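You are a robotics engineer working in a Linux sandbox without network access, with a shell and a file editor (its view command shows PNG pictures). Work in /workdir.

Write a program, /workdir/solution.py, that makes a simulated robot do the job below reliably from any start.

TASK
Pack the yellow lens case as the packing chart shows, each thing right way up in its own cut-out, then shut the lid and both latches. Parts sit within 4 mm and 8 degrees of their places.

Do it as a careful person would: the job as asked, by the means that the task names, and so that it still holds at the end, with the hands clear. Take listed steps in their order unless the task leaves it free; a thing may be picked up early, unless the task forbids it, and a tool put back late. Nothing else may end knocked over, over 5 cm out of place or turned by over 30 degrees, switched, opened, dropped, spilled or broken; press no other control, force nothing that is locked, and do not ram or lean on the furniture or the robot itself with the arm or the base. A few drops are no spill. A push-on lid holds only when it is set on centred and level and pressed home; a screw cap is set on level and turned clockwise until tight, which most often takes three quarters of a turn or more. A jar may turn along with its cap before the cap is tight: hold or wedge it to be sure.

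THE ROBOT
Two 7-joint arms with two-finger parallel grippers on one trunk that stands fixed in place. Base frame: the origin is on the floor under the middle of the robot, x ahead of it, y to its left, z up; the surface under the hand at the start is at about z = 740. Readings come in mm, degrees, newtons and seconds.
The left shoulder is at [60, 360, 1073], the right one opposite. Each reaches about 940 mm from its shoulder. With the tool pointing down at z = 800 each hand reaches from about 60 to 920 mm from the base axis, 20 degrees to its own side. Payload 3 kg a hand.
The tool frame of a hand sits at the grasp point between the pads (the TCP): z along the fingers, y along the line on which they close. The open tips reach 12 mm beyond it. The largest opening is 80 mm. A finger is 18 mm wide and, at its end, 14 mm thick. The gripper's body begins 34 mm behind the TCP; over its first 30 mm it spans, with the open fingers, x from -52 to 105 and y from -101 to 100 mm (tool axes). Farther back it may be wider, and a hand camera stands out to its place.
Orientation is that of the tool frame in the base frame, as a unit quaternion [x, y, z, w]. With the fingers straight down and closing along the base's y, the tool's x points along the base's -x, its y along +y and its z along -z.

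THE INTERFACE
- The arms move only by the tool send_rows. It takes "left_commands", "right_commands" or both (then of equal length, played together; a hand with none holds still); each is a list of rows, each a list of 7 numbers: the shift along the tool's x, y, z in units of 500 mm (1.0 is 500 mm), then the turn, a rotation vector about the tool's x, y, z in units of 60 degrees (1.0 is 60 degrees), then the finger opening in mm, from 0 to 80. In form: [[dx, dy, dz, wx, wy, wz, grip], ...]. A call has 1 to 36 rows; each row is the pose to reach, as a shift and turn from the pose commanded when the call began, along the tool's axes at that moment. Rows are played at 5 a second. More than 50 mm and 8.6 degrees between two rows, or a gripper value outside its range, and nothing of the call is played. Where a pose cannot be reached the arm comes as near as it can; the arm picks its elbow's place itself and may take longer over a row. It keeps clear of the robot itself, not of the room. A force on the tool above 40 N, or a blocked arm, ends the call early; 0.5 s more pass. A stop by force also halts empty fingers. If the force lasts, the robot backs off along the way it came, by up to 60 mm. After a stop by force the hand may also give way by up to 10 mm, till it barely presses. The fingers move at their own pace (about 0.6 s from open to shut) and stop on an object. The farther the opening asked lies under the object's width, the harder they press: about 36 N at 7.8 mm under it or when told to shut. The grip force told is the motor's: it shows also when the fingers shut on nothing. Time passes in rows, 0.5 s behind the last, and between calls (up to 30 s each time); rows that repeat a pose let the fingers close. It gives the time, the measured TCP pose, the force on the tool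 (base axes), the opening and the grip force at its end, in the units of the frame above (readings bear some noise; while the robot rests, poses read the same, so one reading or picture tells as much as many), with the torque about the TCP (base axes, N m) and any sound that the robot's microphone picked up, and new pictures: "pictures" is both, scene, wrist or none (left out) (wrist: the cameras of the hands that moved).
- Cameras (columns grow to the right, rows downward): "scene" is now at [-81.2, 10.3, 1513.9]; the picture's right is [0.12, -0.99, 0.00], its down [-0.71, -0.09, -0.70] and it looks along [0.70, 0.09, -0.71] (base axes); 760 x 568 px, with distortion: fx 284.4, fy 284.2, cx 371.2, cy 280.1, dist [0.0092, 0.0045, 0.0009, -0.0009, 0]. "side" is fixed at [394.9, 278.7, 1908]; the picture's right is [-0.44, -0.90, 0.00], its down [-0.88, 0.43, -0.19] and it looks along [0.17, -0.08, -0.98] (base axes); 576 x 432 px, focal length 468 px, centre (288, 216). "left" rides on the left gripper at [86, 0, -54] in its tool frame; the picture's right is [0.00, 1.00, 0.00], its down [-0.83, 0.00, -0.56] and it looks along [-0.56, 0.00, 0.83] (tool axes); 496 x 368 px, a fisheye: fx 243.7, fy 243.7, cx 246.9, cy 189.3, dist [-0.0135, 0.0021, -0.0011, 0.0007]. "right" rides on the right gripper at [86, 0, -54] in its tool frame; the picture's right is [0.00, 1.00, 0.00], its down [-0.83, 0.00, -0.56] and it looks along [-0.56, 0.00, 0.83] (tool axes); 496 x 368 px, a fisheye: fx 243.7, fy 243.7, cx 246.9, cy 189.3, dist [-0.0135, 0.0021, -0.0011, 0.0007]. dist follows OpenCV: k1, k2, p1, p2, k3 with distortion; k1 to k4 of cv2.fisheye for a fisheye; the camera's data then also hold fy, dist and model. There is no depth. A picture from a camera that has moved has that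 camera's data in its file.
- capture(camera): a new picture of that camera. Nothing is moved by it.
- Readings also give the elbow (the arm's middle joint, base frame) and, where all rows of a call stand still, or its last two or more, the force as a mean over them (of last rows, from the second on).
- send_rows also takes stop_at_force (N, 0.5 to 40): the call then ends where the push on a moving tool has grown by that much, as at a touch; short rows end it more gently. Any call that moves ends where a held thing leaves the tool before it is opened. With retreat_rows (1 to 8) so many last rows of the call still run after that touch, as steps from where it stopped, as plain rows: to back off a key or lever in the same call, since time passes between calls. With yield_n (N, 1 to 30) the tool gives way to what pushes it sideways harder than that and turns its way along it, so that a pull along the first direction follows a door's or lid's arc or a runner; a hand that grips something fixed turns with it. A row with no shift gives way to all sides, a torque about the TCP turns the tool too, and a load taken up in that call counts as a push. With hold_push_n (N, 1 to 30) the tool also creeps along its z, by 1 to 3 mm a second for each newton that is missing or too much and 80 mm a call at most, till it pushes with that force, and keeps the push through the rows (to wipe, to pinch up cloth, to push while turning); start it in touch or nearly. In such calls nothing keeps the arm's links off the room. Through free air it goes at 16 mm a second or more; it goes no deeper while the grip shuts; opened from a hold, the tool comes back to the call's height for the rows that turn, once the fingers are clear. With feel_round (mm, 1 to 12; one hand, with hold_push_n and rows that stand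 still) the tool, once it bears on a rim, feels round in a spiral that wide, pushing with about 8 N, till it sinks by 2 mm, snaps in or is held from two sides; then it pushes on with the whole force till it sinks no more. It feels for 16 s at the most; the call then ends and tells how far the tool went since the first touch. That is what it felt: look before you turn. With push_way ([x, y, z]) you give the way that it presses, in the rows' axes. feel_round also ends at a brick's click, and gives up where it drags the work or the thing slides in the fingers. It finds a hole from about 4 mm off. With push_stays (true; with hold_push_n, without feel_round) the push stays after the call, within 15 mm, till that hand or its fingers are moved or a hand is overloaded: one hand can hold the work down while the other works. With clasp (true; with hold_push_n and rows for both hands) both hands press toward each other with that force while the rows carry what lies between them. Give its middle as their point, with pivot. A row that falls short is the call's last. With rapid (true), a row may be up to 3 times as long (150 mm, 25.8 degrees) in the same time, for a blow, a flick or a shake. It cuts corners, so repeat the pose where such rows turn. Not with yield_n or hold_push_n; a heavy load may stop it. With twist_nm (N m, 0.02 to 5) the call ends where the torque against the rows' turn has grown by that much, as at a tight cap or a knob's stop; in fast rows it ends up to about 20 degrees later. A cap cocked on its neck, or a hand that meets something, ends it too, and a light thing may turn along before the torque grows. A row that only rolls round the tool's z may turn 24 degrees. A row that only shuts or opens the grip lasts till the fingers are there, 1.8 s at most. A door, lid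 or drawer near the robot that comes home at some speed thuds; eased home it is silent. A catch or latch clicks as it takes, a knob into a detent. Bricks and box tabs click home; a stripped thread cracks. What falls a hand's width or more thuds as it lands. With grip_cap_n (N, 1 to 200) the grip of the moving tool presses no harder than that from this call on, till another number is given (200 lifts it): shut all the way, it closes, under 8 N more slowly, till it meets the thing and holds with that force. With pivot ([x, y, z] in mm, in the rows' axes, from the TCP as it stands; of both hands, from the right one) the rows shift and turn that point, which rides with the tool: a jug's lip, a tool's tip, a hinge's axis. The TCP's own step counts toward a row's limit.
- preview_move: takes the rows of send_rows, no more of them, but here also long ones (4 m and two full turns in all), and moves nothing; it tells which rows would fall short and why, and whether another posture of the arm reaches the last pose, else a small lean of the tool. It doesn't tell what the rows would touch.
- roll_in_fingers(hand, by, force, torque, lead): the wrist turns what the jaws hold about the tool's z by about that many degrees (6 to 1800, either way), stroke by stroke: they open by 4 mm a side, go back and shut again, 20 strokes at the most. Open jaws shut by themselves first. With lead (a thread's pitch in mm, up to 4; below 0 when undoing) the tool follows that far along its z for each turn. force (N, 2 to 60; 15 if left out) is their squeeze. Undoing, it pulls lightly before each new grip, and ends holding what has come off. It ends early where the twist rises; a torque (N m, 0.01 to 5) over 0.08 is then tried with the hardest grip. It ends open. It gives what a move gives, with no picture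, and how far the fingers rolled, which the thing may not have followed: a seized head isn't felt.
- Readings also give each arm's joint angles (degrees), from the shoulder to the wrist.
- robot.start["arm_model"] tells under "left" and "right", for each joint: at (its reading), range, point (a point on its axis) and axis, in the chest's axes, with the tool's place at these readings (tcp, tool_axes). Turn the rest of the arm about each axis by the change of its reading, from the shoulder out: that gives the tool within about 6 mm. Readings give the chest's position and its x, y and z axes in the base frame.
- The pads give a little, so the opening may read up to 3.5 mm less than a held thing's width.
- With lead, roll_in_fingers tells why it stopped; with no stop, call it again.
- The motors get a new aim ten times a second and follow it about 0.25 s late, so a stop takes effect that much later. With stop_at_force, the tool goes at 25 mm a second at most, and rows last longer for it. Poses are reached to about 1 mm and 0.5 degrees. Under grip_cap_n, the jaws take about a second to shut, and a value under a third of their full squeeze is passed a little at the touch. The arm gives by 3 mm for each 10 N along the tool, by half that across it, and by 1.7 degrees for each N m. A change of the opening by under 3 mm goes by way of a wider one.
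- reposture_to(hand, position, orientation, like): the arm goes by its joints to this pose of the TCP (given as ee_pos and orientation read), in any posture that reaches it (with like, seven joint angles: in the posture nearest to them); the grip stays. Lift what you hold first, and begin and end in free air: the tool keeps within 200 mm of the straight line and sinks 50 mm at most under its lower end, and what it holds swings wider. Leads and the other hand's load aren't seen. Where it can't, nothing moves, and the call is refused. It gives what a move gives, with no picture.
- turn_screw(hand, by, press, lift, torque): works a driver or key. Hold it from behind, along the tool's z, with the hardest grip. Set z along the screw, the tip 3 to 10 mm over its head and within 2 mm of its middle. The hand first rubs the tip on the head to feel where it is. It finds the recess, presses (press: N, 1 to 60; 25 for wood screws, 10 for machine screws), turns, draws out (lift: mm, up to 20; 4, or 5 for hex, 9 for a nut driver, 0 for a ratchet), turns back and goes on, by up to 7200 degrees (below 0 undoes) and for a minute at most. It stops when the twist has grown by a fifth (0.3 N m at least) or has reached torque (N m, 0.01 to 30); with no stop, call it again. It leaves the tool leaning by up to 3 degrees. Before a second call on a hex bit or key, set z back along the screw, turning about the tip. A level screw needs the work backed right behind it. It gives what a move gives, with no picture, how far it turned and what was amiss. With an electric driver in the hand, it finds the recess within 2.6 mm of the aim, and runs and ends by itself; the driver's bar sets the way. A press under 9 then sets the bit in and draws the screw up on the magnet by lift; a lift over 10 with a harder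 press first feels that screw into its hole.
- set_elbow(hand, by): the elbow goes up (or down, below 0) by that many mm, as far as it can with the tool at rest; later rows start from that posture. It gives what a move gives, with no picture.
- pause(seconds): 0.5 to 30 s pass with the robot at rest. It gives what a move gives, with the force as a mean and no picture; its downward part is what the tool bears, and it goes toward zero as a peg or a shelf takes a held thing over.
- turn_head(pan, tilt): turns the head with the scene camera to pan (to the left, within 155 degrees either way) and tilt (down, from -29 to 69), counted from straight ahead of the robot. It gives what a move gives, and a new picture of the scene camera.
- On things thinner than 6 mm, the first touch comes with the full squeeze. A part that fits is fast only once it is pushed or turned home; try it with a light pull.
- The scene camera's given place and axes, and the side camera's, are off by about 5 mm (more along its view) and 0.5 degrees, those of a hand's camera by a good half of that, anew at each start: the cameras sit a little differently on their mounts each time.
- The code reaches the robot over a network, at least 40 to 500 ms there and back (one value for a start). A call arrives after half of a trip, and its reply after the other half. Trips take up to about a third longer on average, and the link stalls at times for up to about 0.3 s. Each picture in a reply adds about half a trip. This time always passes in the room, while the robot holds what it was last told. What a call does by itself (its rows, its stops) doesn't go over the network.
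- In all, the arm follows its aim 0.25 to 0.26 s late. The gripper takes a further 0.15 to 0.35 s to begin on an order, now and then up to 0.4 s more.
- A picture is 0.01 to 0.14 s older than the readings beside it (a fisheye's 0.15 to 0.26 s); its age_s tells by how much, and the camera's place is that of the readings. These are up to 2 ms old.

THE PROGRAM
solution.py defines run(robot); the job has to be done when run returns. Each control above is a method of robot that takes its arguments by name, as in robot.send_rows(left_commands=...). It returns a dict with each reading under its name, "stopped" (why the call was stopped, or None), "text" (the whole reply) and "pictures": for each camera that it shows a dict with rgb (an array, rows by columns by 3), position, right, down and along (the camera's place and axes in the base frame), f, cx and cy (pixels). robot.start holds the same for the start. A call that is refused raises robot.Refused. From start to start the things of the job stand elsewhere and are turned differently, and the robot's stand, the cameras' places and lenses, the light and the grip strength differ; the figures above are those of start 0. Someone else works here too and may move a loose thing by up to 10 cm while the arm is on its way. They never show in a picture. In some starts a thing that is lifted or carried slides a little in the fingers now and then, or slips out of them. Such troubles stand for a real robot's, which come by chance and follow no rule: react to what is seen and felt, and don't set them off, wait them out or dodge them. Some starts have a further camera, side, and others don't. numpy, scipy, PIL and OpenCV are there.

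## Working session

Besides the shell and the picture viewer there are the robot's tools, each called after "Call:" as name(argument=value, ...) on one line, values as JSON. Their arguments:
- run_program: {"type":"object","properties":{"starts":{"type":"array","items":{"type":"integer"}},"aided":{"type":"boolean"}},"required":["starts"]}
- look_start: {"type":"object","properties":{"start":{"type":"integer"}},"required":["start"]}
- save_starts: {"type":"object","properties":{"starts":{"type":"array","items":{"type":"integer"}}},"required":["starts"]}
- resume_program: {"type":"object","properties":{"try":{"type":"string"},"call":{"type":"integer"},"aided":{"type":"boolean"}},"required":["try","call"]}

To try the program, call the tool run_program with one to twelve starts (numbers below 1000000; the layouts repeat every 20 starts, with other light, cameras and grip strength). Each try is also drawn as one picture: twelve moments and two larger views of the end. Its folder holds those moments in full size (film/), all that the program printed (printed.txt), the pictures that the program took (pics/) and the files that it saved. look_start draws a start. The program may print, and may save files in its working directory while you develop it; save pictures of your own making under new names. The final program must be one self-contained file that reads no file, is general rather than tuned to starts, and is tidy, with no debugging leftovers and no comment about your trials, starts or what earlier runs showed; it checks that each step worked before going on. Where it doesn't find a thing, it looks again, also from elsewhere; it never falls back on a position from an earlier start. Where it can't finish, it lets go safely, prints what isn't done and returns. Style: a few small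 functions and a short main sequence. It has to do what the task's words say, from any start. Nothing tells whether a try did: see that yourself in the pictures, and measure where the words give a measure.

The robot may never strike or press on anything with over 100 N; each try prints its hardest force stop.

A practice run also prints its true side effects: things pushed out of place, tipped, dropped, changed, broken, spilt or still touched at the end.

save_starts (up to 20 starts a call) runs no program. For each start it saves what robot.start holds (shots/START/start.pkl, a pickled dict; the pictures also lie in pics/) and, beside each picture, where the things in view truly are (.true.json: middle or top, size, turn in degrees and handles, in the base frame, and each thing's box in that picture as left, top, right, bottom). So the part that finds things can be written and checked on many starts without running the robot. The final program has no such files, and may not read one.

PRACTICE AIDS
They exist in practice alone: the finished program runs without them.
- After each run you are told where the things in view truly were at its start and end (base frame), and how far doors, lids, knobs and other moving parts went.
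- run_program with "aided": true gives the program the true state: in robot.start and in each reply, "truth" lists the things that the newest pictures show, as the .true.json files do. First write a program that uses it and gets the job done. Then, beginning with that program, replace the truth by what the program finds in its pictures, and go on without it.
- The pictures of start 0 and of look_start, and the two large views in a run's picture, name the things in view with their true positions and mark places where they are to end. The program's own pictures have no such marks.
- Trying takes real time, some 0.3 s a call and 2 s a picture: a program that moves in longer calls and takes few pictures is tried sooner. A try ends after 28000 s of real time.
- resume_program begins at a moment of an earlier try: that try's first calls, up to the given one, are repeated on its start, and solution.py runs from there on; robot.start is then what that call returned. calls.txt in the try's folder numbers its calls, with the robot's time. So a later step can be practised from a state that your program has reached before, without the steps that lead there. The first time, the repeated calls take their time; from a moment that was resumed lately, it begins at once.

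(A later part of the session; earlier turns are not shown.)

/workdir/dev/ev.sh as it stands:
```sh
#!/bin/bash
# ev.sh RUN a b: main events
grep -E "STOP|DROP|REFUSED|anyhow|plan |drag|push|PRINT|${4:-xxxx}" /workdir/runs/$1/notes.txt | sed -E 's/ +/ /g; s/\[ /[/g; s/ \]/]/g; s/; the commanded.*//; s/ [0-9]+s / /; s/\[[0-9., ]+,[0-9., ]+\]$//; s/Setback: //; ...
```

```bash
cd /workdir; echo == 85; dev/ev.sh 019_start85 0 2000 | grep -v "^#[0-9]* plan.* c[0-9] .* 0 $" | cut -c1-125; echo == 93; dev/ev.sh 019_start93 0 720 | grep -E "brush|STOP|PRINT" | cut -c1-125
```

```text
== 85
#42 plan air blower c10 right w42 pick[y22 t0 o64 n2 c0] place[y30 t0 o48 n2 c9] 0 
#55 STOP row 7 (right hand): the held thing left the tool
#55 PRINT the right arm stopped: row 7 (right hand): the held thing left the tool
#76 anyhow air blower 0.62 [132 -396.6 43.] [0. 0. 1.] [0.62, 0.25, 0.21, 0.0, -0.05]
#91 anyhow air blower 0.86 [132 -395.9 43.] [0. 0. 1.] 
#91 plan air blower c11 right w42 pick[y31 t0 o64 n2 c0] place[y30 t0 o48 n2 c9] 0 
#125 DROP fisheye lens [25 101.9 182.5]
#146 anyhow fisheye lens 0.68 [65 184.7 25.] [-0. -0. -1.] 
#162 anyhow fisheye lens 0.68 [66 184.4 25.] [-0. 0. -1.] 
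#178 DROP portrait lens [49 16.1 201.2]
#201 anyhow portrait lens 0.66 [54 84.8 78.3] [-0.7 0.7 -0.3] 
#219 anyhow portrait lens 0.57 [54 84.5 79.6] [-0.6 0.7 -0.3] [0.0, 0.0, 0.0, 0.57, -0.05]
#219 plan portrait lens c27 left w50 pick[y-48 t-18 o72 n2 c12] place[y0 t0 o56 n2 c3] 8 0.00
#259 anyhow portrait lens 0.55 [-23 272.1 25.] [-1. 0. -0.] 
#268 anyhow portrait lens 0.62 [-22 271.6 25.] [-1. 0. 0.] 
#268 plan portrait lens c16 left w50 pick[y0 t0 o72 n2 c4] place[y59 t89 o56 n2 c4] 6 1.00
#309 plan wide lens c22 right w56 pick[y-89 t44 o78 n2 c7] place[y149 t44 o62 n2 c5] 0 
#326 STOP row 7 (right hand): the held thing left the tool
#326 PRINT the right arm stopped: row 7 (right hand): the held thing left the tool
#360 anyhow wide lens 0.80 [204 -129.1 30.] [0. -0. 1.] 
#385 anyhow wide lens 0.80 [204 -129. 30.] [0. -0. 1.] 
#385 plan lens brush c18 left w16 pick[y75 t10 o38 n2 c7] place[y-90 t9 o22 n2 c9] 0 
#401 DROP lens brush [-99 114.8 155.7]
#423 anyhow lens brush 0.82 [-168 45.5 8.] [1. -0.2 -0.] 
#431 anyhow lens brush 0.80 [-168 46.6 8.] [1. -0.2 -0.] 
#488 STOP row 7 (right hand): the held thing left the tool
#488 PRINT the right arm stopped: row 7 (right hand): the held thing left the tool
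#509 anyhow battery 0.82 [-135 -344. 10.] [-0.8 -0.6 0.] 
#519 anyhow battery 0.91 [-135 -343.6 10.] [-0.8 -0.6 0.] 
#519 plan battery c28 right w54 pick[y-50 t44 o64 n2 c10] place[y44 t44 o60 n2 c3] 8 0.00
#530 STOP row 7 (right hand): the held thing left the tool
#530 PRINT the right arm stopped: row 7 (right hand): the held thing left the tool
#552 anyhow battery 0.81 [-134 -346.5 10.] [-0.7 -0.7 0.] 
#562 anyhow battery 0.89 [-134 -346.1 10.] [0.7 0.7 0.] 
#562 plan battery c33 right w54 pick[y-46 t44 o64 n2 c10] place[y44 t44 o60 n2 c3] 8 0.00
#584 plan battery c40 right w38 pick[y-47 t-15 o60 n2 c18] place[y-45 t75 o44 n2 c5] 8 1.00
#646 plan wide lens c31 right w56 pick[y-86 t45 o66 n3 c17] place[y14 t44 o62 n2 c1] 6 1.00
#703 plan battery c9 left w20 pick[y30 t20 o42 n2 c4] place[y0 t19 o26 n2 c1] 8 1.00
#764 drag fisheye lens [-40 91.4 0.]
#788 anyhow fisheye lens 0.70 [61 194.2 25.] [0. -0. -1.] 
#802 anyhow fisheye lens 0.65 [61 193.4 25.] [0. -0. -1.] 
#802 drag fisheye lens [-69 71.8 0.]
#828 anyhow fisheye lens 0.74 [53 210.2 25.] [0. 0. -1.] 
#840 anyhow fisheye lens 0.72 [53 210.2 25.] [0. 0. -1.] 
#840 drag lens brush [17 -24.6 0.]
#874 anyhow lens brush 0.85 [-152 20.5 8.] [-1. 0.2 0.] 
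#882 anyhow lens brush 0.81 [-152 21.6 8.] [-1. 0.2 0.] 
#882 drag lens brush [6 -29.3 0.]
#911 anyhow lens brush 0.81 [-146 -6. 8.] [1. -0.2 0.] 
#920 anyhow lens brush 0.80 [-146 -5.5 8.] [1. -0.2 0.] 
#920 drag fisheye lens [-0. 60. 0.]
#929 STOP row 4 (left hand): the force on the tool passed its limit at 40 N 
#949 anyhow fisheye lens 0.75 [54 212.4 25.] [-0. -0. -1.] 
#961 anyhow fisheye lens 0.77 [55 212.5 25.] [0. -0. -1.] 
#961 drag fisheye lens [-22 55.7 0.]
#985 anyhow fisheye lens 0.76 [49 226.7 25.] [0. -0. -1.] 
#997 anyhow fisheye lens 0.70 [51 226.1 25.] [-0. -0. -1.] 
#997 drag fisheye lens [-42 42.2 0.]
#1020 anyhow fisheye lens 0.79 [29 247.6 25.] [-0. 0. -1.] 
#1030 anyhow fisheye lens 0.82 [30 247.5 25.] [0. 0. -1.] 
#1030 drag lens brush [-6 29.2 0.]
#1062 anyhow lens brush 0.85 [-151 18.2 8.] [-1. 0.2 -0.] 
#1070 anyhow lens brush 0.79 [-151 19.1 8.] [1. -0.2 -0.] 
#1070 drag lens brush [6 -29.3 0.]
#1105 anyhow lens brush 0.81 [-144 -8.5 8.] [1. -0.2 0.] 
#1114 anyhow lens brush 0.79 [-144. -8 8.] [-1. 0.2 -0.] 
#1114 drag lens brush [-17 24.5 0.]
#1118 PRINT time cap
== 93
#94 PRINT the air blower is not where it was.
#211 plan lens brush c16 left w16 pick[y-75 t10 o38 n2 c5] place[y-89 t10 o22 n2 c9] 0 
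#223 DROP lens brush [-186 200.4 161.]
#247 anyhow lens brush 0.06 [137 315.5 48.] [0.5 0.9 -0.] [0.0, 0.06, 0.0, 0.0, 0.0, -0.05]
#263 anyhow lens brush 0.10 [150. 337 48.] [-0.6 -0.8 -0.] [0.0, 0.1, 0.0, 0.0, 0.0, -0.05]
#282 anyhow lens brush 0.11 [147 336.8 48.] [0.5 0.8 -0.] [0.0, 0.11, 0.0, 0.0, 0.0, -0.05]
#299 anyhow lens brush 0.11 [149 335.1 48.] [0.2 1. 0.] [0.0, 0.11, 0.0, 0.0, 0.0, -0.05]
#299 PRINT not found: lens brush.
#425 STOP stopped (right hand): the held thing left the tool
#425 PRINT the right arm stopped: stopped (right hand): the held thing left the tool
#488 STOP row 16 (right hand): the held thing left the tool
#488 PRINT the battery did not come down freely.
#618 PRINT the wide lens is not where it was.
#687 PRINT the right arm stopped: it fell short.
#709 STOP stopped (right hand): the held thing left the tool
#717 PRINT the right arm stopped: stopped (right hand): the held thing left the tool
```

```bash
cd /workdir; ls; wc -l src/*.py; cat dev/build.py; ls runs | tail -30
```

```text
dev
dump.py
pics
runs
shots
solution.py
src
start0
  111 src/1_geometry.py
  210 src/2_models.py
  241 src/3_vision.py
  182 src/4_arm.py
  207 src/5_scene.py
  207 src/7_plan.py
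  554 src/8_steps.py
 1712 total
"""build.py dev|final [extra.py]: writes /workdir/solution.py"""
import glob,re,sys
src=''.join(open(f).read() for f in sorted(glob.glob('/workdir/src/[0-9]_*.py')))
if sys.argv[1]=='dev':
    src+=''.join(open(f).read() for f in sys.argv[2:])+open('/workdir/dev/harness.py').read()
else:
    src=re.sub(r'(?m)^ *note\(.*\n','',src)
open('/workdir/solution.py','w').write(src)
compile(src,'solution.py','exec'); print(src.count('\n'),'lines')
017_start62
017_start63
017_start64
017_start66
017_start67
017_start70
018_start71
018_start72
018_start73
018_start74
018_start75
018_start76
018_start77
018_start78
018_start79
018_start80
018_start81
018_start82
019_start83
019_start84
019_start85
019_start86
019_start87
019_start88
019_start89
019_start90
019_start91
019_start92
019_start93
019_start94
```

```bash
cd /workdir; cat src/8_steps.py
```

```text
# ----------------------------------------------------------------------------------- looking

# Tool poses of the left hand for pictures, as (place, yaw, tilt) in the case's frame; the right one's are mirrored.
CASE_VIEWS = (((-40, 20, 200), 0, 10), ((-40, 30, 190), -110, 25), ((-50, 0, 200), 45, -5))
TABLE_VIEWS = ((((-20, 320, 310), 0, 15), ((160, 220, 320), -120, 0)),
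               (((-90, 60, 260), 0, 25), ((110, 400, 320), -60, 20)),
               (((260, 130, 330), -90, 15), ((-110, 330, 220), 30, 20)))
FRONT_VIEWS = (((-130, 0, 200), 0, 0),)


class Job:
    """The robot's two arms at work in the scene."""

    def __init__(self, robot):
        self.robot, self.scene = robot, Scene()
        self.arms = [Arm(robot, "left"), Arm(robot, "right")]
        self.busy = set(self.arms)

    def other(self, arm):
        return self.arms[arm is self.arms[0]]

    def handiest(self):
        return sorted(self.arms, key=lambda arm: arm not in self.busy)

    def nearest(self, pose):
        return self.arms[int((pose - self.scene.table)[1, 3] < 0)]

    def set_table(self, pose):
        """The table lies round the case's first place, and each arm rests beside it."""
        self.scene.table = self.scene.case = pose
        for arm in self.arms:
            arm.rest = tool((arm.shoulder[0] + 360, pose[1, 3] + arm.sign * 420, pose[2, 3] + 330))
            self.other(arm).fence = np.linspace(arm.shoulder, arm.rest[:3, 3], 6)[:, :2]

    def park(self, arm):
        if arm in self.busy:
            arm.swing(route(self.scene, arm, arm.rest, self.scene.obstacles()))
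            self.busy.discard(arm)

    def travel(self, arm, goal):
        if not self.scene.holder:
            self.park(self.other(arm))
        self.busy.add(arm)
        arm.swing(route(self.scene, arm, goal, self.scene.obstacles()))

    def look_from(self, arm, poses):
        """A picture from the first of these poses that is free and in reach, as a list of one or none."""
        solids = self.scene.obstacles()
        for opening in (arm.reading("grip_width"), 80):
            poses = poses[arm.posture(poses)[0] & (solids.gaps(*arm.balls(poses, opening)).min(0) > 8)] if len(poses) else poses
        if not len(poses):
            return []
        self.travel(arm, poses[0])
        if not arm.load and arm.opening < 45:
            arm.grip(80)
        view = arm.look()
        view.blinds += arm.load.solids(arm.pose()) if arm.load else []
        return [view]

    def tour(self, arm, stops):
        """Pictures from these stops, or from as near to them as the arm comes."""
        views = []
        for (x, y, z), yaw, tilt in stops:
            pose = self.scene.case @ tool((x, arm.sign * y, z), arm.sign * yaw, tilt)
            outward = unit((pose[:3, 3] - arm.shoulder) * (1, 1, 0))
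            views += self.look_from(arm, np.array([shifted(pose, outward * by + Z * up) for up in (0, 80)
                                                   for by in sorted(range(-200, 201, 20), key=abs)]))
        return views

    def look_round(self, pose, distances):
        """Pictures of a spot from those sides from which nothing hides it."""
        arm, views = self.nearest(pose), []
        for yaw in (70, 0, -70, -140):
            poses = np.array([tool(pose[:3, 3], arm.sign * (yaw + turn), tilt) @ frame(-Z * back) for back in distances
                              for turn in (0, 25, -25) for tilt in (0, -15, 15, -30, 30)])
            views += self.look_from(arm, poses[~Solids(self.scene.solids()).hide(apply(poses, CAMERA[None])[:, 0], pose[:3, 3])])
        return views


def find_case(job):
    """Finds the case roughly, then from close by, which also corrects the hand cameras' mounts. Gives the pictures."""
    scene = job.scene
    views = [View(picture, np.zeros(6)) for picture in job.robot.start["pictures"].values()]
    pans = [0, 25, -25]
    while not scene.find_case(views):
        if not pans:
            raise Trouble("the case is not to be seen")
        views = [View(job.robot.turn_head(pan=pans.pop(0), tilt=50)["pictures"]["scene"], np.zeros(6))]
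    job.set_table(scene.case)
    for arm in job.arms:
        arm.move(scene.at_height(arm.aim, max(340, scene.height(arm.aim))))
    for _ in range(3):
        views = [view for arm in job.handiest() for view in job.tour(arm, CASE_VIEWS)]
        for arm in job.arms:
            arm.mount[:] = 0
        scene.find_case(views)
        pose, quality = follow(CASE, scene.case, views, slack=(10, 10, 0.2, 1e-3, 1e-3, 5), reaches=(8, 4, 2, 1, 1), calibrate=True)
        note("case", quality, pose[:3, 3], turn_of(pose), [arm.mount for arm in job.arms])
        if quality > 0.6:
            job.set_table(pose)
            return views
    raise Trouble("the case does not show clearly")


def check_case(job):
    """Looks at the case from close by, and finds it anew if it has been moved or its lid has swung. Gives the pictures."""
    scene = job.scene
    views = job.tour(job.handiest()[0], CASE_VIEWS if scene.lid else FRONT_VIEWS)
    if scene.follow_case(views) < 0.5:
        views += job.tour(job.handiest()[0], FRONT_VIEWS if scene.lid else CASE_VIEWS)
        before = scene.case, scene.lid
        if not scene.find_case(views) or scene.follow_case(views) < 0.45:
            scene.case, scene.lid = before
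            raise Trouble("the case does not show clearly")
    return views


def survey(job, views):
    """Looks over the table, from more and more places, till the chart and all things are found."""
    scene = job.scene
    for stops in TABLE_VIEWS:
        views += [view for arm in job.handiest() for view in job.tour(arm, stops)]
        if scene.board is None:
            scene.find_board(views)
        scene.find_standing(views)
        if not scene.missing() and scene.board is not None:
            return


def examine(job, thing, least):
    """Finds out from close by just how a thing lies, which may be in its cut-out. Gives the pictures."""
    scene, seat = job.scene, job.scene.seat(thing)
    views = job.look_round(thing.pose, (140, 200, 280))
    seating = distance(thing.pose, seat) < 30 and scene.seating(thing, views)
    scene.find_anyhow(thing, views, max(least, seating + 0.1), thing.pose)
    if seating and (thing.pose is None or thing.pose[2, 2] > 0.98):
        thing.pose = read_top(thing.shape, seat, views, scene.solids(thing))
        thing.packed = angle_between(thing.pose, seat) < 45
    return views


def locate(job):
    """Looks for the things that have been moved or have fallen: where they were lost, on the case, then all over
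    the table. What is not found is put off till the other things are out of the way."""
    scene = job.scene
    spots = [thing.lost_at for thing in scene.missing() if thing.lost_at is not None]
    views = (job.look_round(scene.at_height(spots[0], 30), (240, 310, 180)) if spots else []) + check_case(job)
    scene.follow_things(views)
    for stops in ((), *TABLE_VIEWS):
        if not scene.missing() or not scene.lid:
            return
        views += [view for arm in job.handiest() for view in job.tour(arm, stops)]
        for thing in scene.missing():
            if scene.seating(thing, views):
                thing.pose = scene.seat(thing)
            else:
                scene.find_anyhow(thing, views, 0.35)
            if thing.pose is not None:
                views += examine(job, thing, 0.45 if stops is TABLE_VIEWS[-1] else 0.56)
    lost = scene.missing()
    for thing in lost:
        thing.put_off = True
    if lost:
        raise Trouble("not found: " + ", ".join(thing.name for thing in lost))


# ----------------------------------------------------------------------------------- packing

def close_in(scene, arm, thing, path):
    """Follows the path toward a thing and makes sure, as far as it shows, that it is still there."""
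    touched = arm.send(path, stop_at_force=4)
    shape, views, solids = scene.looks(thing), [arm.look()], scene.solids(thing, foam=RIM if scene.height(thing.pose) > RIM else FOAM)
    pose, quality = follow(shape, thing.pose, views, solids, (4, 4, 1e-3, 1e-3, 1e-3, 5), reaches=(4, 2, 1))
    note("near", thing.name, quality, (pose - thing.pose)[:3, 3], bool(touched), likeness(shape, thing.pose[None], views, solids)[1][0])
    if not touched and quality > 0.25 and distance(pose, thing.pose) < 5:
        thing.pose = pose
    elif touched or thing.setbacks < 2 and likeness(shape, thing.pose[None], views, solids)[1][0] > 0.05:
        thing.lose()
        raise Trouble(f"the {thing.name} is not where it was")


def take(job, plan):
    """Grips the thing and lifts it. Gives the way down that suits the grasp."""
    scene, arm, thing = job.scene, plan.arm, plan.load.thing
    job.travel(arm, plan.pick.keys[-1])
    scene.follow_things([arm.look()])
    plan = not scene.missing() and plan_move(scene, thing, plan.places, [arm], plan.cost + 15, plan.pick.keys[0])
    if not plan:
        raise Trouble(f"things have moved near the {thing.name}")
    keys, grasp = plan.pick.keys, inverse(thing.pose) @ plan.pick.keys[0]
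    if angle_between(arm.aim, keys[-1]) > 8 or distance(arm.aim, keys[-1]) > 8:
        job.travel(arm, keys[-1])
    arm.opening, arm.retreat = plan.pick.opening, keys[1:]
    path = arm.line([arm.aim, *keys[::-1]], 4, 2)[1:]
    close_in(scene, arm, thing, path[:-10])
    close_in(scene, arm, thing, thing.pose @ grasp @ inverse(keys[0]) @ path[-10:])
    arm.settle(thing.pose @ grasp, 1.5)
    width = arm.grip(0, grip_cap_n=30)
    note("width", width, plan.load.width)
    aimed = thing.pose @ grasp
    thing.lose()
    if not -7 < width - plan.load.width < 3:
        raise Trouble(f"the fingers did not close on the {thing.name}")
    arm.load = plan.load
    arm.load.held[[0, 2], 3] = (inverse(arm.pose()) @ aimed @ arm.load.held)[[0, 2], 3]
    arm.move(*keys[1:], step=20)
    arm.retreat = []
    return plan.place


def check_load(scene, arm):
    """Looks at the held thing, which may have slid along the pads or turned on them. Tells whether the case shows in its place."""
    load, view, hand = arm.load, arm.look(), arm.pose()
    if not arm.holds():
        raise Trouble(f"the {load.thing.name} has slipped out")
    shape, pose = load.thing.shape, hand @ load.held
    sunk = follow(shape, pose, [view], (), (0.5, 0.5, 8, 0.5, 0.5, 0.5), axes=np.eye(3))
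    turned = follow(shape, pose, [view], (), (8, 0.5, 8, 1, 15, 1), axes=hand[:3, :3])
    seen, quality = turned if sunk[1] < min(0.55, turned[1] - 0.15) else sunk
    note("held", load.thing.name, quality, (seen - pose)[:3, 3], turn_of(seen @ inverse(pose)), sunk[1], turned[1])
    if quality > 0.4 and (distance(seen, pose) > 2.5 or angle_between(seen, pose) > 2.5):
        load.held = inverse(hand) @ seen
    view.blinds += load.solids(hand)
    return scene.follow_case([view]) > 0.3


def lower(scene, arm, way, places):
    """Lowers the held thing into its cut-out or onto one of the places. Gives its pose there."""
    load, keys, brim = arm.load, way.keys, 0 if places else FOAM

    def foot(pose):
        return apply(pose, load.points())[:, 2].min() - scene.case[2, 3]

    planned = foot(keys[0])
    if arm.feel(*keys[-2:0:-1], shifted(keys[0], Z * (brim + 14 - planned))):
        raise Trouble(f"the {load.thing.name} did not come down freely")
    if not check_load(scene, arm) and not places:
        raise Trouble("the case is not where it was")
    goals = np.array(places or [scene.seat(load.thing)])[:, None] @ load.thing.shape.spins @ inverse(load.held)
    goal = min(goals.reshape(-1, 4, 4), key=lambda pose: distance(pose, arm.aim) + angle_between(pose, arm.aim))
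    above = shifted(goal, Z * (brim + 4 - foot(goal)))
    arm.move(above)
    arm.settle(above)
    arm.feel(shifted(arm.aim, (goal - above)[:3, 3] - Z), force=4, step=3)
    note("in", foot(arm.pose()), foot(goal), planned, bool(arm.reply["stopped"]))
    if not places and arm.holds() and foot(arm.pose()) > min(planned + 4, FOAM - 3):
        arm.send([arm.aim] * 2, hold_push_n=6, feel_round=4, push_way=(-arm.aim[2, :3]).tolist())
        note("felt", foot(arm.pose()), (arm.pose() - goal)[:2, 3])
    if not arm.holds() or foot(arm.pose()) > min(planned + 8, FOAM - 2):
        raise Trouble(f"the {load.thing.name} did not come to rest in its place")
    return goal @ load.held


def put(job, arm, way, places):
    """Carries the held thing to its cut-out or to one of the places, lets go of it there and checks how it stands."""
    scene, thing = job.scene, arm.load.thing
    job.travel(arm, way.keys[-1])
    arm.retreat = way.keys[-1:]
    pose = lower(scene, arm, way, places)
    arm.grip(way.opening)
    arm.load, thing.lost_at = None, pose
    arm.move(*[shifted(arm.aim, (key - way.keys[0])[:3, 3]) for key in way.keys[1:]], step=20)
    arm.retreat = []
    view = arm.look()
    if places:
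        pose, quality = follow(thing.shape, pose, [view], scene.solids(thing))
        note("stands", quality)
        thing.pose = pose if quality > 0.55 else None
    else:
        thing.packed = True
        scene.follow_case([view])
        thing.packed = scene.seating(thing, [view]) > 0


def carry(job, plan):
    note("plan", plan.load.thing.name, plan, len(plan.places), plan.places[0][2, 2] if plan.places else "")
    try:
        put(job, plan.arm, take(job, plan), plan.places)
    except Trouble:
        plan.load.thing.setbacks += 1
        raise


def deliver(job, arm):
    """Goes on with a thing that is still in the hand: into its cut-out if that may yet work, else onto the table."""
    scene, load, thing = job.scene, arm.load, arm.load.thing
    thing.setbacks += 1
    check_load(scene, arm)
    check_case(job)
    way = thing.setbacks % 3 and way_down(scene, arm, load, [], scene.obstacles())
    places = [] if way else free_places(scene, job.arms, thing, UPRIGHT, [], arm.aim)
    way = way or places and way_down(scene, arm, load, places, scene.obstacles())
    if way:
        put(job, arm, way, places)
    else:
        set_down(job, arm)


def set_down(job, arm):
    """Lowers the held thing onto a free spot of the table, whichever way up it is, and lets go."""
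    scene, thing = job.scene, arm.load.thing
    poses = np.array([shifted(arm.aim, spot + 180 * Z - arm.aim[:3, 3]) for spot in free_spots(scene, thing, arm.aim)[:40]])
    above = poses[arm.posture(poses)[0].argmax()]
    job.travel(arm, above)
    arm.retreat = [above]
    arm.feel(scene.at_height(above, 0))
    thing.lost_at = arm.aim
    let_go(arm, min(80, arm.load.width + 12))


def drag(job, thing, plan):
    """Presses lightly on a thing that is too hemmed in to be gripped, and draws it out."""
    arm, keys = plan
    note("drag", thing.name, (keys[2] - keys[1])[:3, 3])
    job.travel(arm, keys[0])
    arm.grip(0)
    arm.retreat = keys[:1]
    thing.lose(keys[2])
    thing.setbacks += 1
    if arm.feel(shifted(keys[1], -5 * Z), force=2):
        arm.send(arm.line([arm.aim, shifted(arm.aim, (keys[2] - keys[1])[:3, 3])], 5)[1:], hold_push_n=4)
    arm.move(job.scene.at_height(arm.aim, HOVER + 30), step=20)
    arm.retreat = []


def with_lid_ajar(job, thing, planner, step):
    """One hand holds the lid ajar while the other one takes a step behind it. Tells whether there is a way."""
    scene, first = job.scene, job.nearest(thing.pose)
    for (angle, limit), worker in itertools.product(((40, 15), (26, 20), (14, 60)), (first, job.other(first))):
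        holder, poses = arc(job, [job.other(worker)], tab_at, range(LID_OPEN, angle - 1, -2), HOLDING_TILTS)
        if holder:
            scene.lid, scene.holder = angle, holder.solids(poses[-1])
            plan = planner([worker], limit)
            scene.lid, scene.holder = LID_OPEN, []
            if plan:
                break
    else:
        return False
    pinch(job, holder, poses[0], TAB_WIDTH)
    try:
        lead(holder, poses)
        scene.lid, scene.holder = angle, holder.solids(poses[-1])
        step(plan)
    finally:
        back_off(worker)
        job.park(worker)
        scene.lid, scene.holder = LID_OPEN, []
        lead(holder, poses[np.argmin([distance(pose, holder.aim) for pose in poses])::-1])
        let_go(holder, 80)
    check_case(job)
    return True


def attempt(job, thing, planners, step):
    """Takes the step with the first plan that is found, if need be with the lid ajar. Tells whether there was one."""
    tried = []
    for planner in planners:
        plan = planner(job.arms)
        if plan:
            step(plan)
            return True
        tried.append(planner)
    return (thing.pose - job.scene.case)[0, 3] > 50 and any(with_lid_ajar(job, thing, planner, step) for planner in tried)


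def restand(job, thing):
    return attempt(job, thing, restand_planners(job.scene, job.arms, thing), partial(carry, job))


def drag_clear(job, thing):
    return thing.setbacks < 15 and attempt(job, thing, [partial(plan_drag, job.scene, thing)], partial(drag, job, thing))


def pack_next(job):
    """Packs the first thing that can go straight in; else brings one to a place from which it can.
    Whatever has fallen comes first, above all what lies on the case."""
    scene, things = job.scene, sorted(job.scene.found(), key=lambda thing: thing.setbacks // 3)
    on_case = [thing for thing in things if scene.height(thing.pose) > 50]
    fallen = [thing for thing in things if not thing.is_upright() and thing.setbacks < 3]
    for group in (on_case, fallen, things):
        for limit, thing in itertools.product((25, 40), group):
            plan = plan_move(scene, thing, [], job.arms, limit)
            if plan:
                return carry(job, plan)
        if any(restand(job, thing) for thing in group) or group is not fallen and any(drag_clear(job, thing) for thing in group):
            return None
        for thing in group:
            thing.setbacks += 3
    for thing in things:
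        thing.lose()
    raise Trouble("no way to take: " + ", ".join(thing.name for thing in things))


def pack(job):
    """Takes the next step in packing. Tells whether all things have been seen in their cut-outs."""
    scene, carriers = job.scene, [arm for arm in job.arms if arm.load]
    if carriers:
        deliver(job, carriers[0])
    elif not scene.lid:
        check_case(job)
        swing_lid(job, LID_OPEN)
    elif scene.missing():
        locate(job)
    elif scene.found():
        pack_next(job)
    else:
        views = check_case(job)
        for thing in scene.things:
            thing.put_off = False
            if thing.packed and scene.lid and not scene.seating(thing, views):
                thing.lose(scene.seat(thing))
        return not scene.loose()
    return False


# --------------------------------------------------------------------------- lid and latches

# The tool's tilts at the two ends of an arc, best first.
CLOSING_TILTS = ((-20, 0), (-20, 10), (-10, 10), (-30, 0), (-30, -10), (-40, -10))
HOLDING_TILTS = ((-20, -30), (-20, -20), (-30, -30), (-20, -10), *CLOSING_TILTS)
LATCH_TILTS = ((-20, -10), (-10, -10), (-10, -4))
TAB_WIDTH, LATCH_WIDTH = 60, 32


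def tab_at(angle):
    return apply(lid_frame(angle), TAB)


def arc(job, arms, spot, angles, tilts):
    """An arm and its poses for leading a spot, given in the case's frame for each angle, along its arc."""
    for ends, arm in itertools.product(tilts, arms):
        poses = np.array([job.scene.case @ tool(spot(angle), 0, tilt) for angle, tilt in zip(angles, np.linspace(*ends, len(angles)))])
        if arm.posture(np.array([*poses, poses[0] @ frame(-40 * Z), poses[-1] @ frame(-40 * Z)]))[0].all():
            return arm, poses
    return None, None


def pinch(job, arm, pose, width):
    """Takes a part of the case lightly between the pads, on which it can then turn."""
    if arm is None:
        raise Trouble("the case is out of reach")
    job.travel(arm, pose @ frame(-40 * Z))
    arm.grip(min(80, width + 24))
    arm.retreat = [arm.aim]
    if arm.feel(pose):
        raise Trouble("the hand touched the case")
    arm.settle(pose, 1.2)
    if abs(arm.grip(0, grip_cap_n=15) - width) > 5:
        raise Trouble("the fingers missed")


def lead(arm, poses):
    """Follows an arc from wherever the aim stands at its first pose."""
    stop = arm.send([shifted(pose, (arm.aim - poses[0])[:3, 3]) for pose in [*poses[1:], poses[-1]]])
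    arm.retreat = [arm.aim @ frame(-40 * Z)]
    note("lead", stop, arm.reading("ft_force"), arm.reading("grip_width"))
    if stop:
        raise Trouble(f"the {arm.side} arm stopped: {stop}")


def let_go(arm, opening):
    arm.grip(opening)
    arm.load = None
    arm.move(*arm.retreat, step=15)
    arm.retreat = []


def swing_lid(job, end):
    """Leads the lid by its tab to one end of its way, unless it is there."""
    if job.scene.lid != end:
        angles = [*range(LID_OPEN, 5, -2), *range(5, -1, -1)]
        arm, poses = arc(job, job.handiest(), tab_at, angles, CLOSING_TILTS)
        poses = poses[::-1] if end else poses
        pinch(job, arm, poses[0], TAB_WIDTH)
        lead(arm, poses)
        job.scene.lid = end
        let_go(arm, 80)


def shut_latch(job, side):
    """Leads a latch up till it takes."""
    arm, poses = arc(job, job.handiest(), lambda angle: apply(latch_frame(side, angle), np.array([-6, 0, 52])),
                     range(LATCH_OPEN, 1, -4), LATCH_TILTS)
    pinch(job, arm, poses[0], LATCH_WIDTH)
    lead(arm, poses)
    job.scene.latched.add(side)
    let_go(arm, 44)


def shut(job):
    """Takes the next step in shutting the case. Tells whether the lid has been seen down with both latches up."""
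    scene, views = job.scene, check_case(job)
    if scene.lid:
        swing_lid(job, 0)
        return False
    scene.read_latches(views)
    still_open = [side for side in LATCH_PIVOTS if side not in scene.latched]
    if still_open:
        shut_latch(job, still_open[0])
    return not still_open


# -------------------------------------------------------------------------------------- main

def back_off(arm):
    """Ends a step that went wrong: draws the hand back, with the thing in it if it still has one."""
    if arm.load and not arm.holds():
        arm.load.thing.lost_at, arm.load = arm.pose(), None
    if arm.opening == 0 and not arm.load:
        arm.grip(min(80, arm.reading("grip_width") + 12))
    if arm.retreat:
        arm.send(arm.line([arm.aim, *arm.retreat], 15)[1:])
    arm.retreat = []


def repeat(job, step, patience):
    """Repeats a step till it tells that its work is done. Gives up when the same trouble comes up too often."""
    troubles = []
    for _ in range(25 * patience):
        try:
            if step(job):
                return True
        except (Trouble, job.robot.Refused) as trouble:
            print(f"Setback: {trouble}.")
            troubles.append(str(trouble))
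            for arm in job.arms:
                back_off(arm)
            if troubles.count(troubles[-1]) > patience or len(troubles) > 6 * patience:
                break
    return False


def look_about(job):
    survey(job, find_case(job))
    return True


def clear_hands(job):
    for arm in job.handiest() if job.scene.table is not None else ():
        if arm.load:
            set_down(job, arm)
        job.park(arm)
    return True


def run(robot):
    job = Job(robot)
    done = repeat(job, look_about, 1) and repeat(job, pack, 4) and repeat(job, shut, 2)
    repeat(job, clear_hands, 2)
    if done:
        print("The case is packed, and its lid and both latches are shut.")
    else:
        print("Not done:", *[f"packing the {thing.name};" for thing in job.scene.loose()],
              "shutting the lid and the latches." if job.scene.lid else "shutting both latches.")
```

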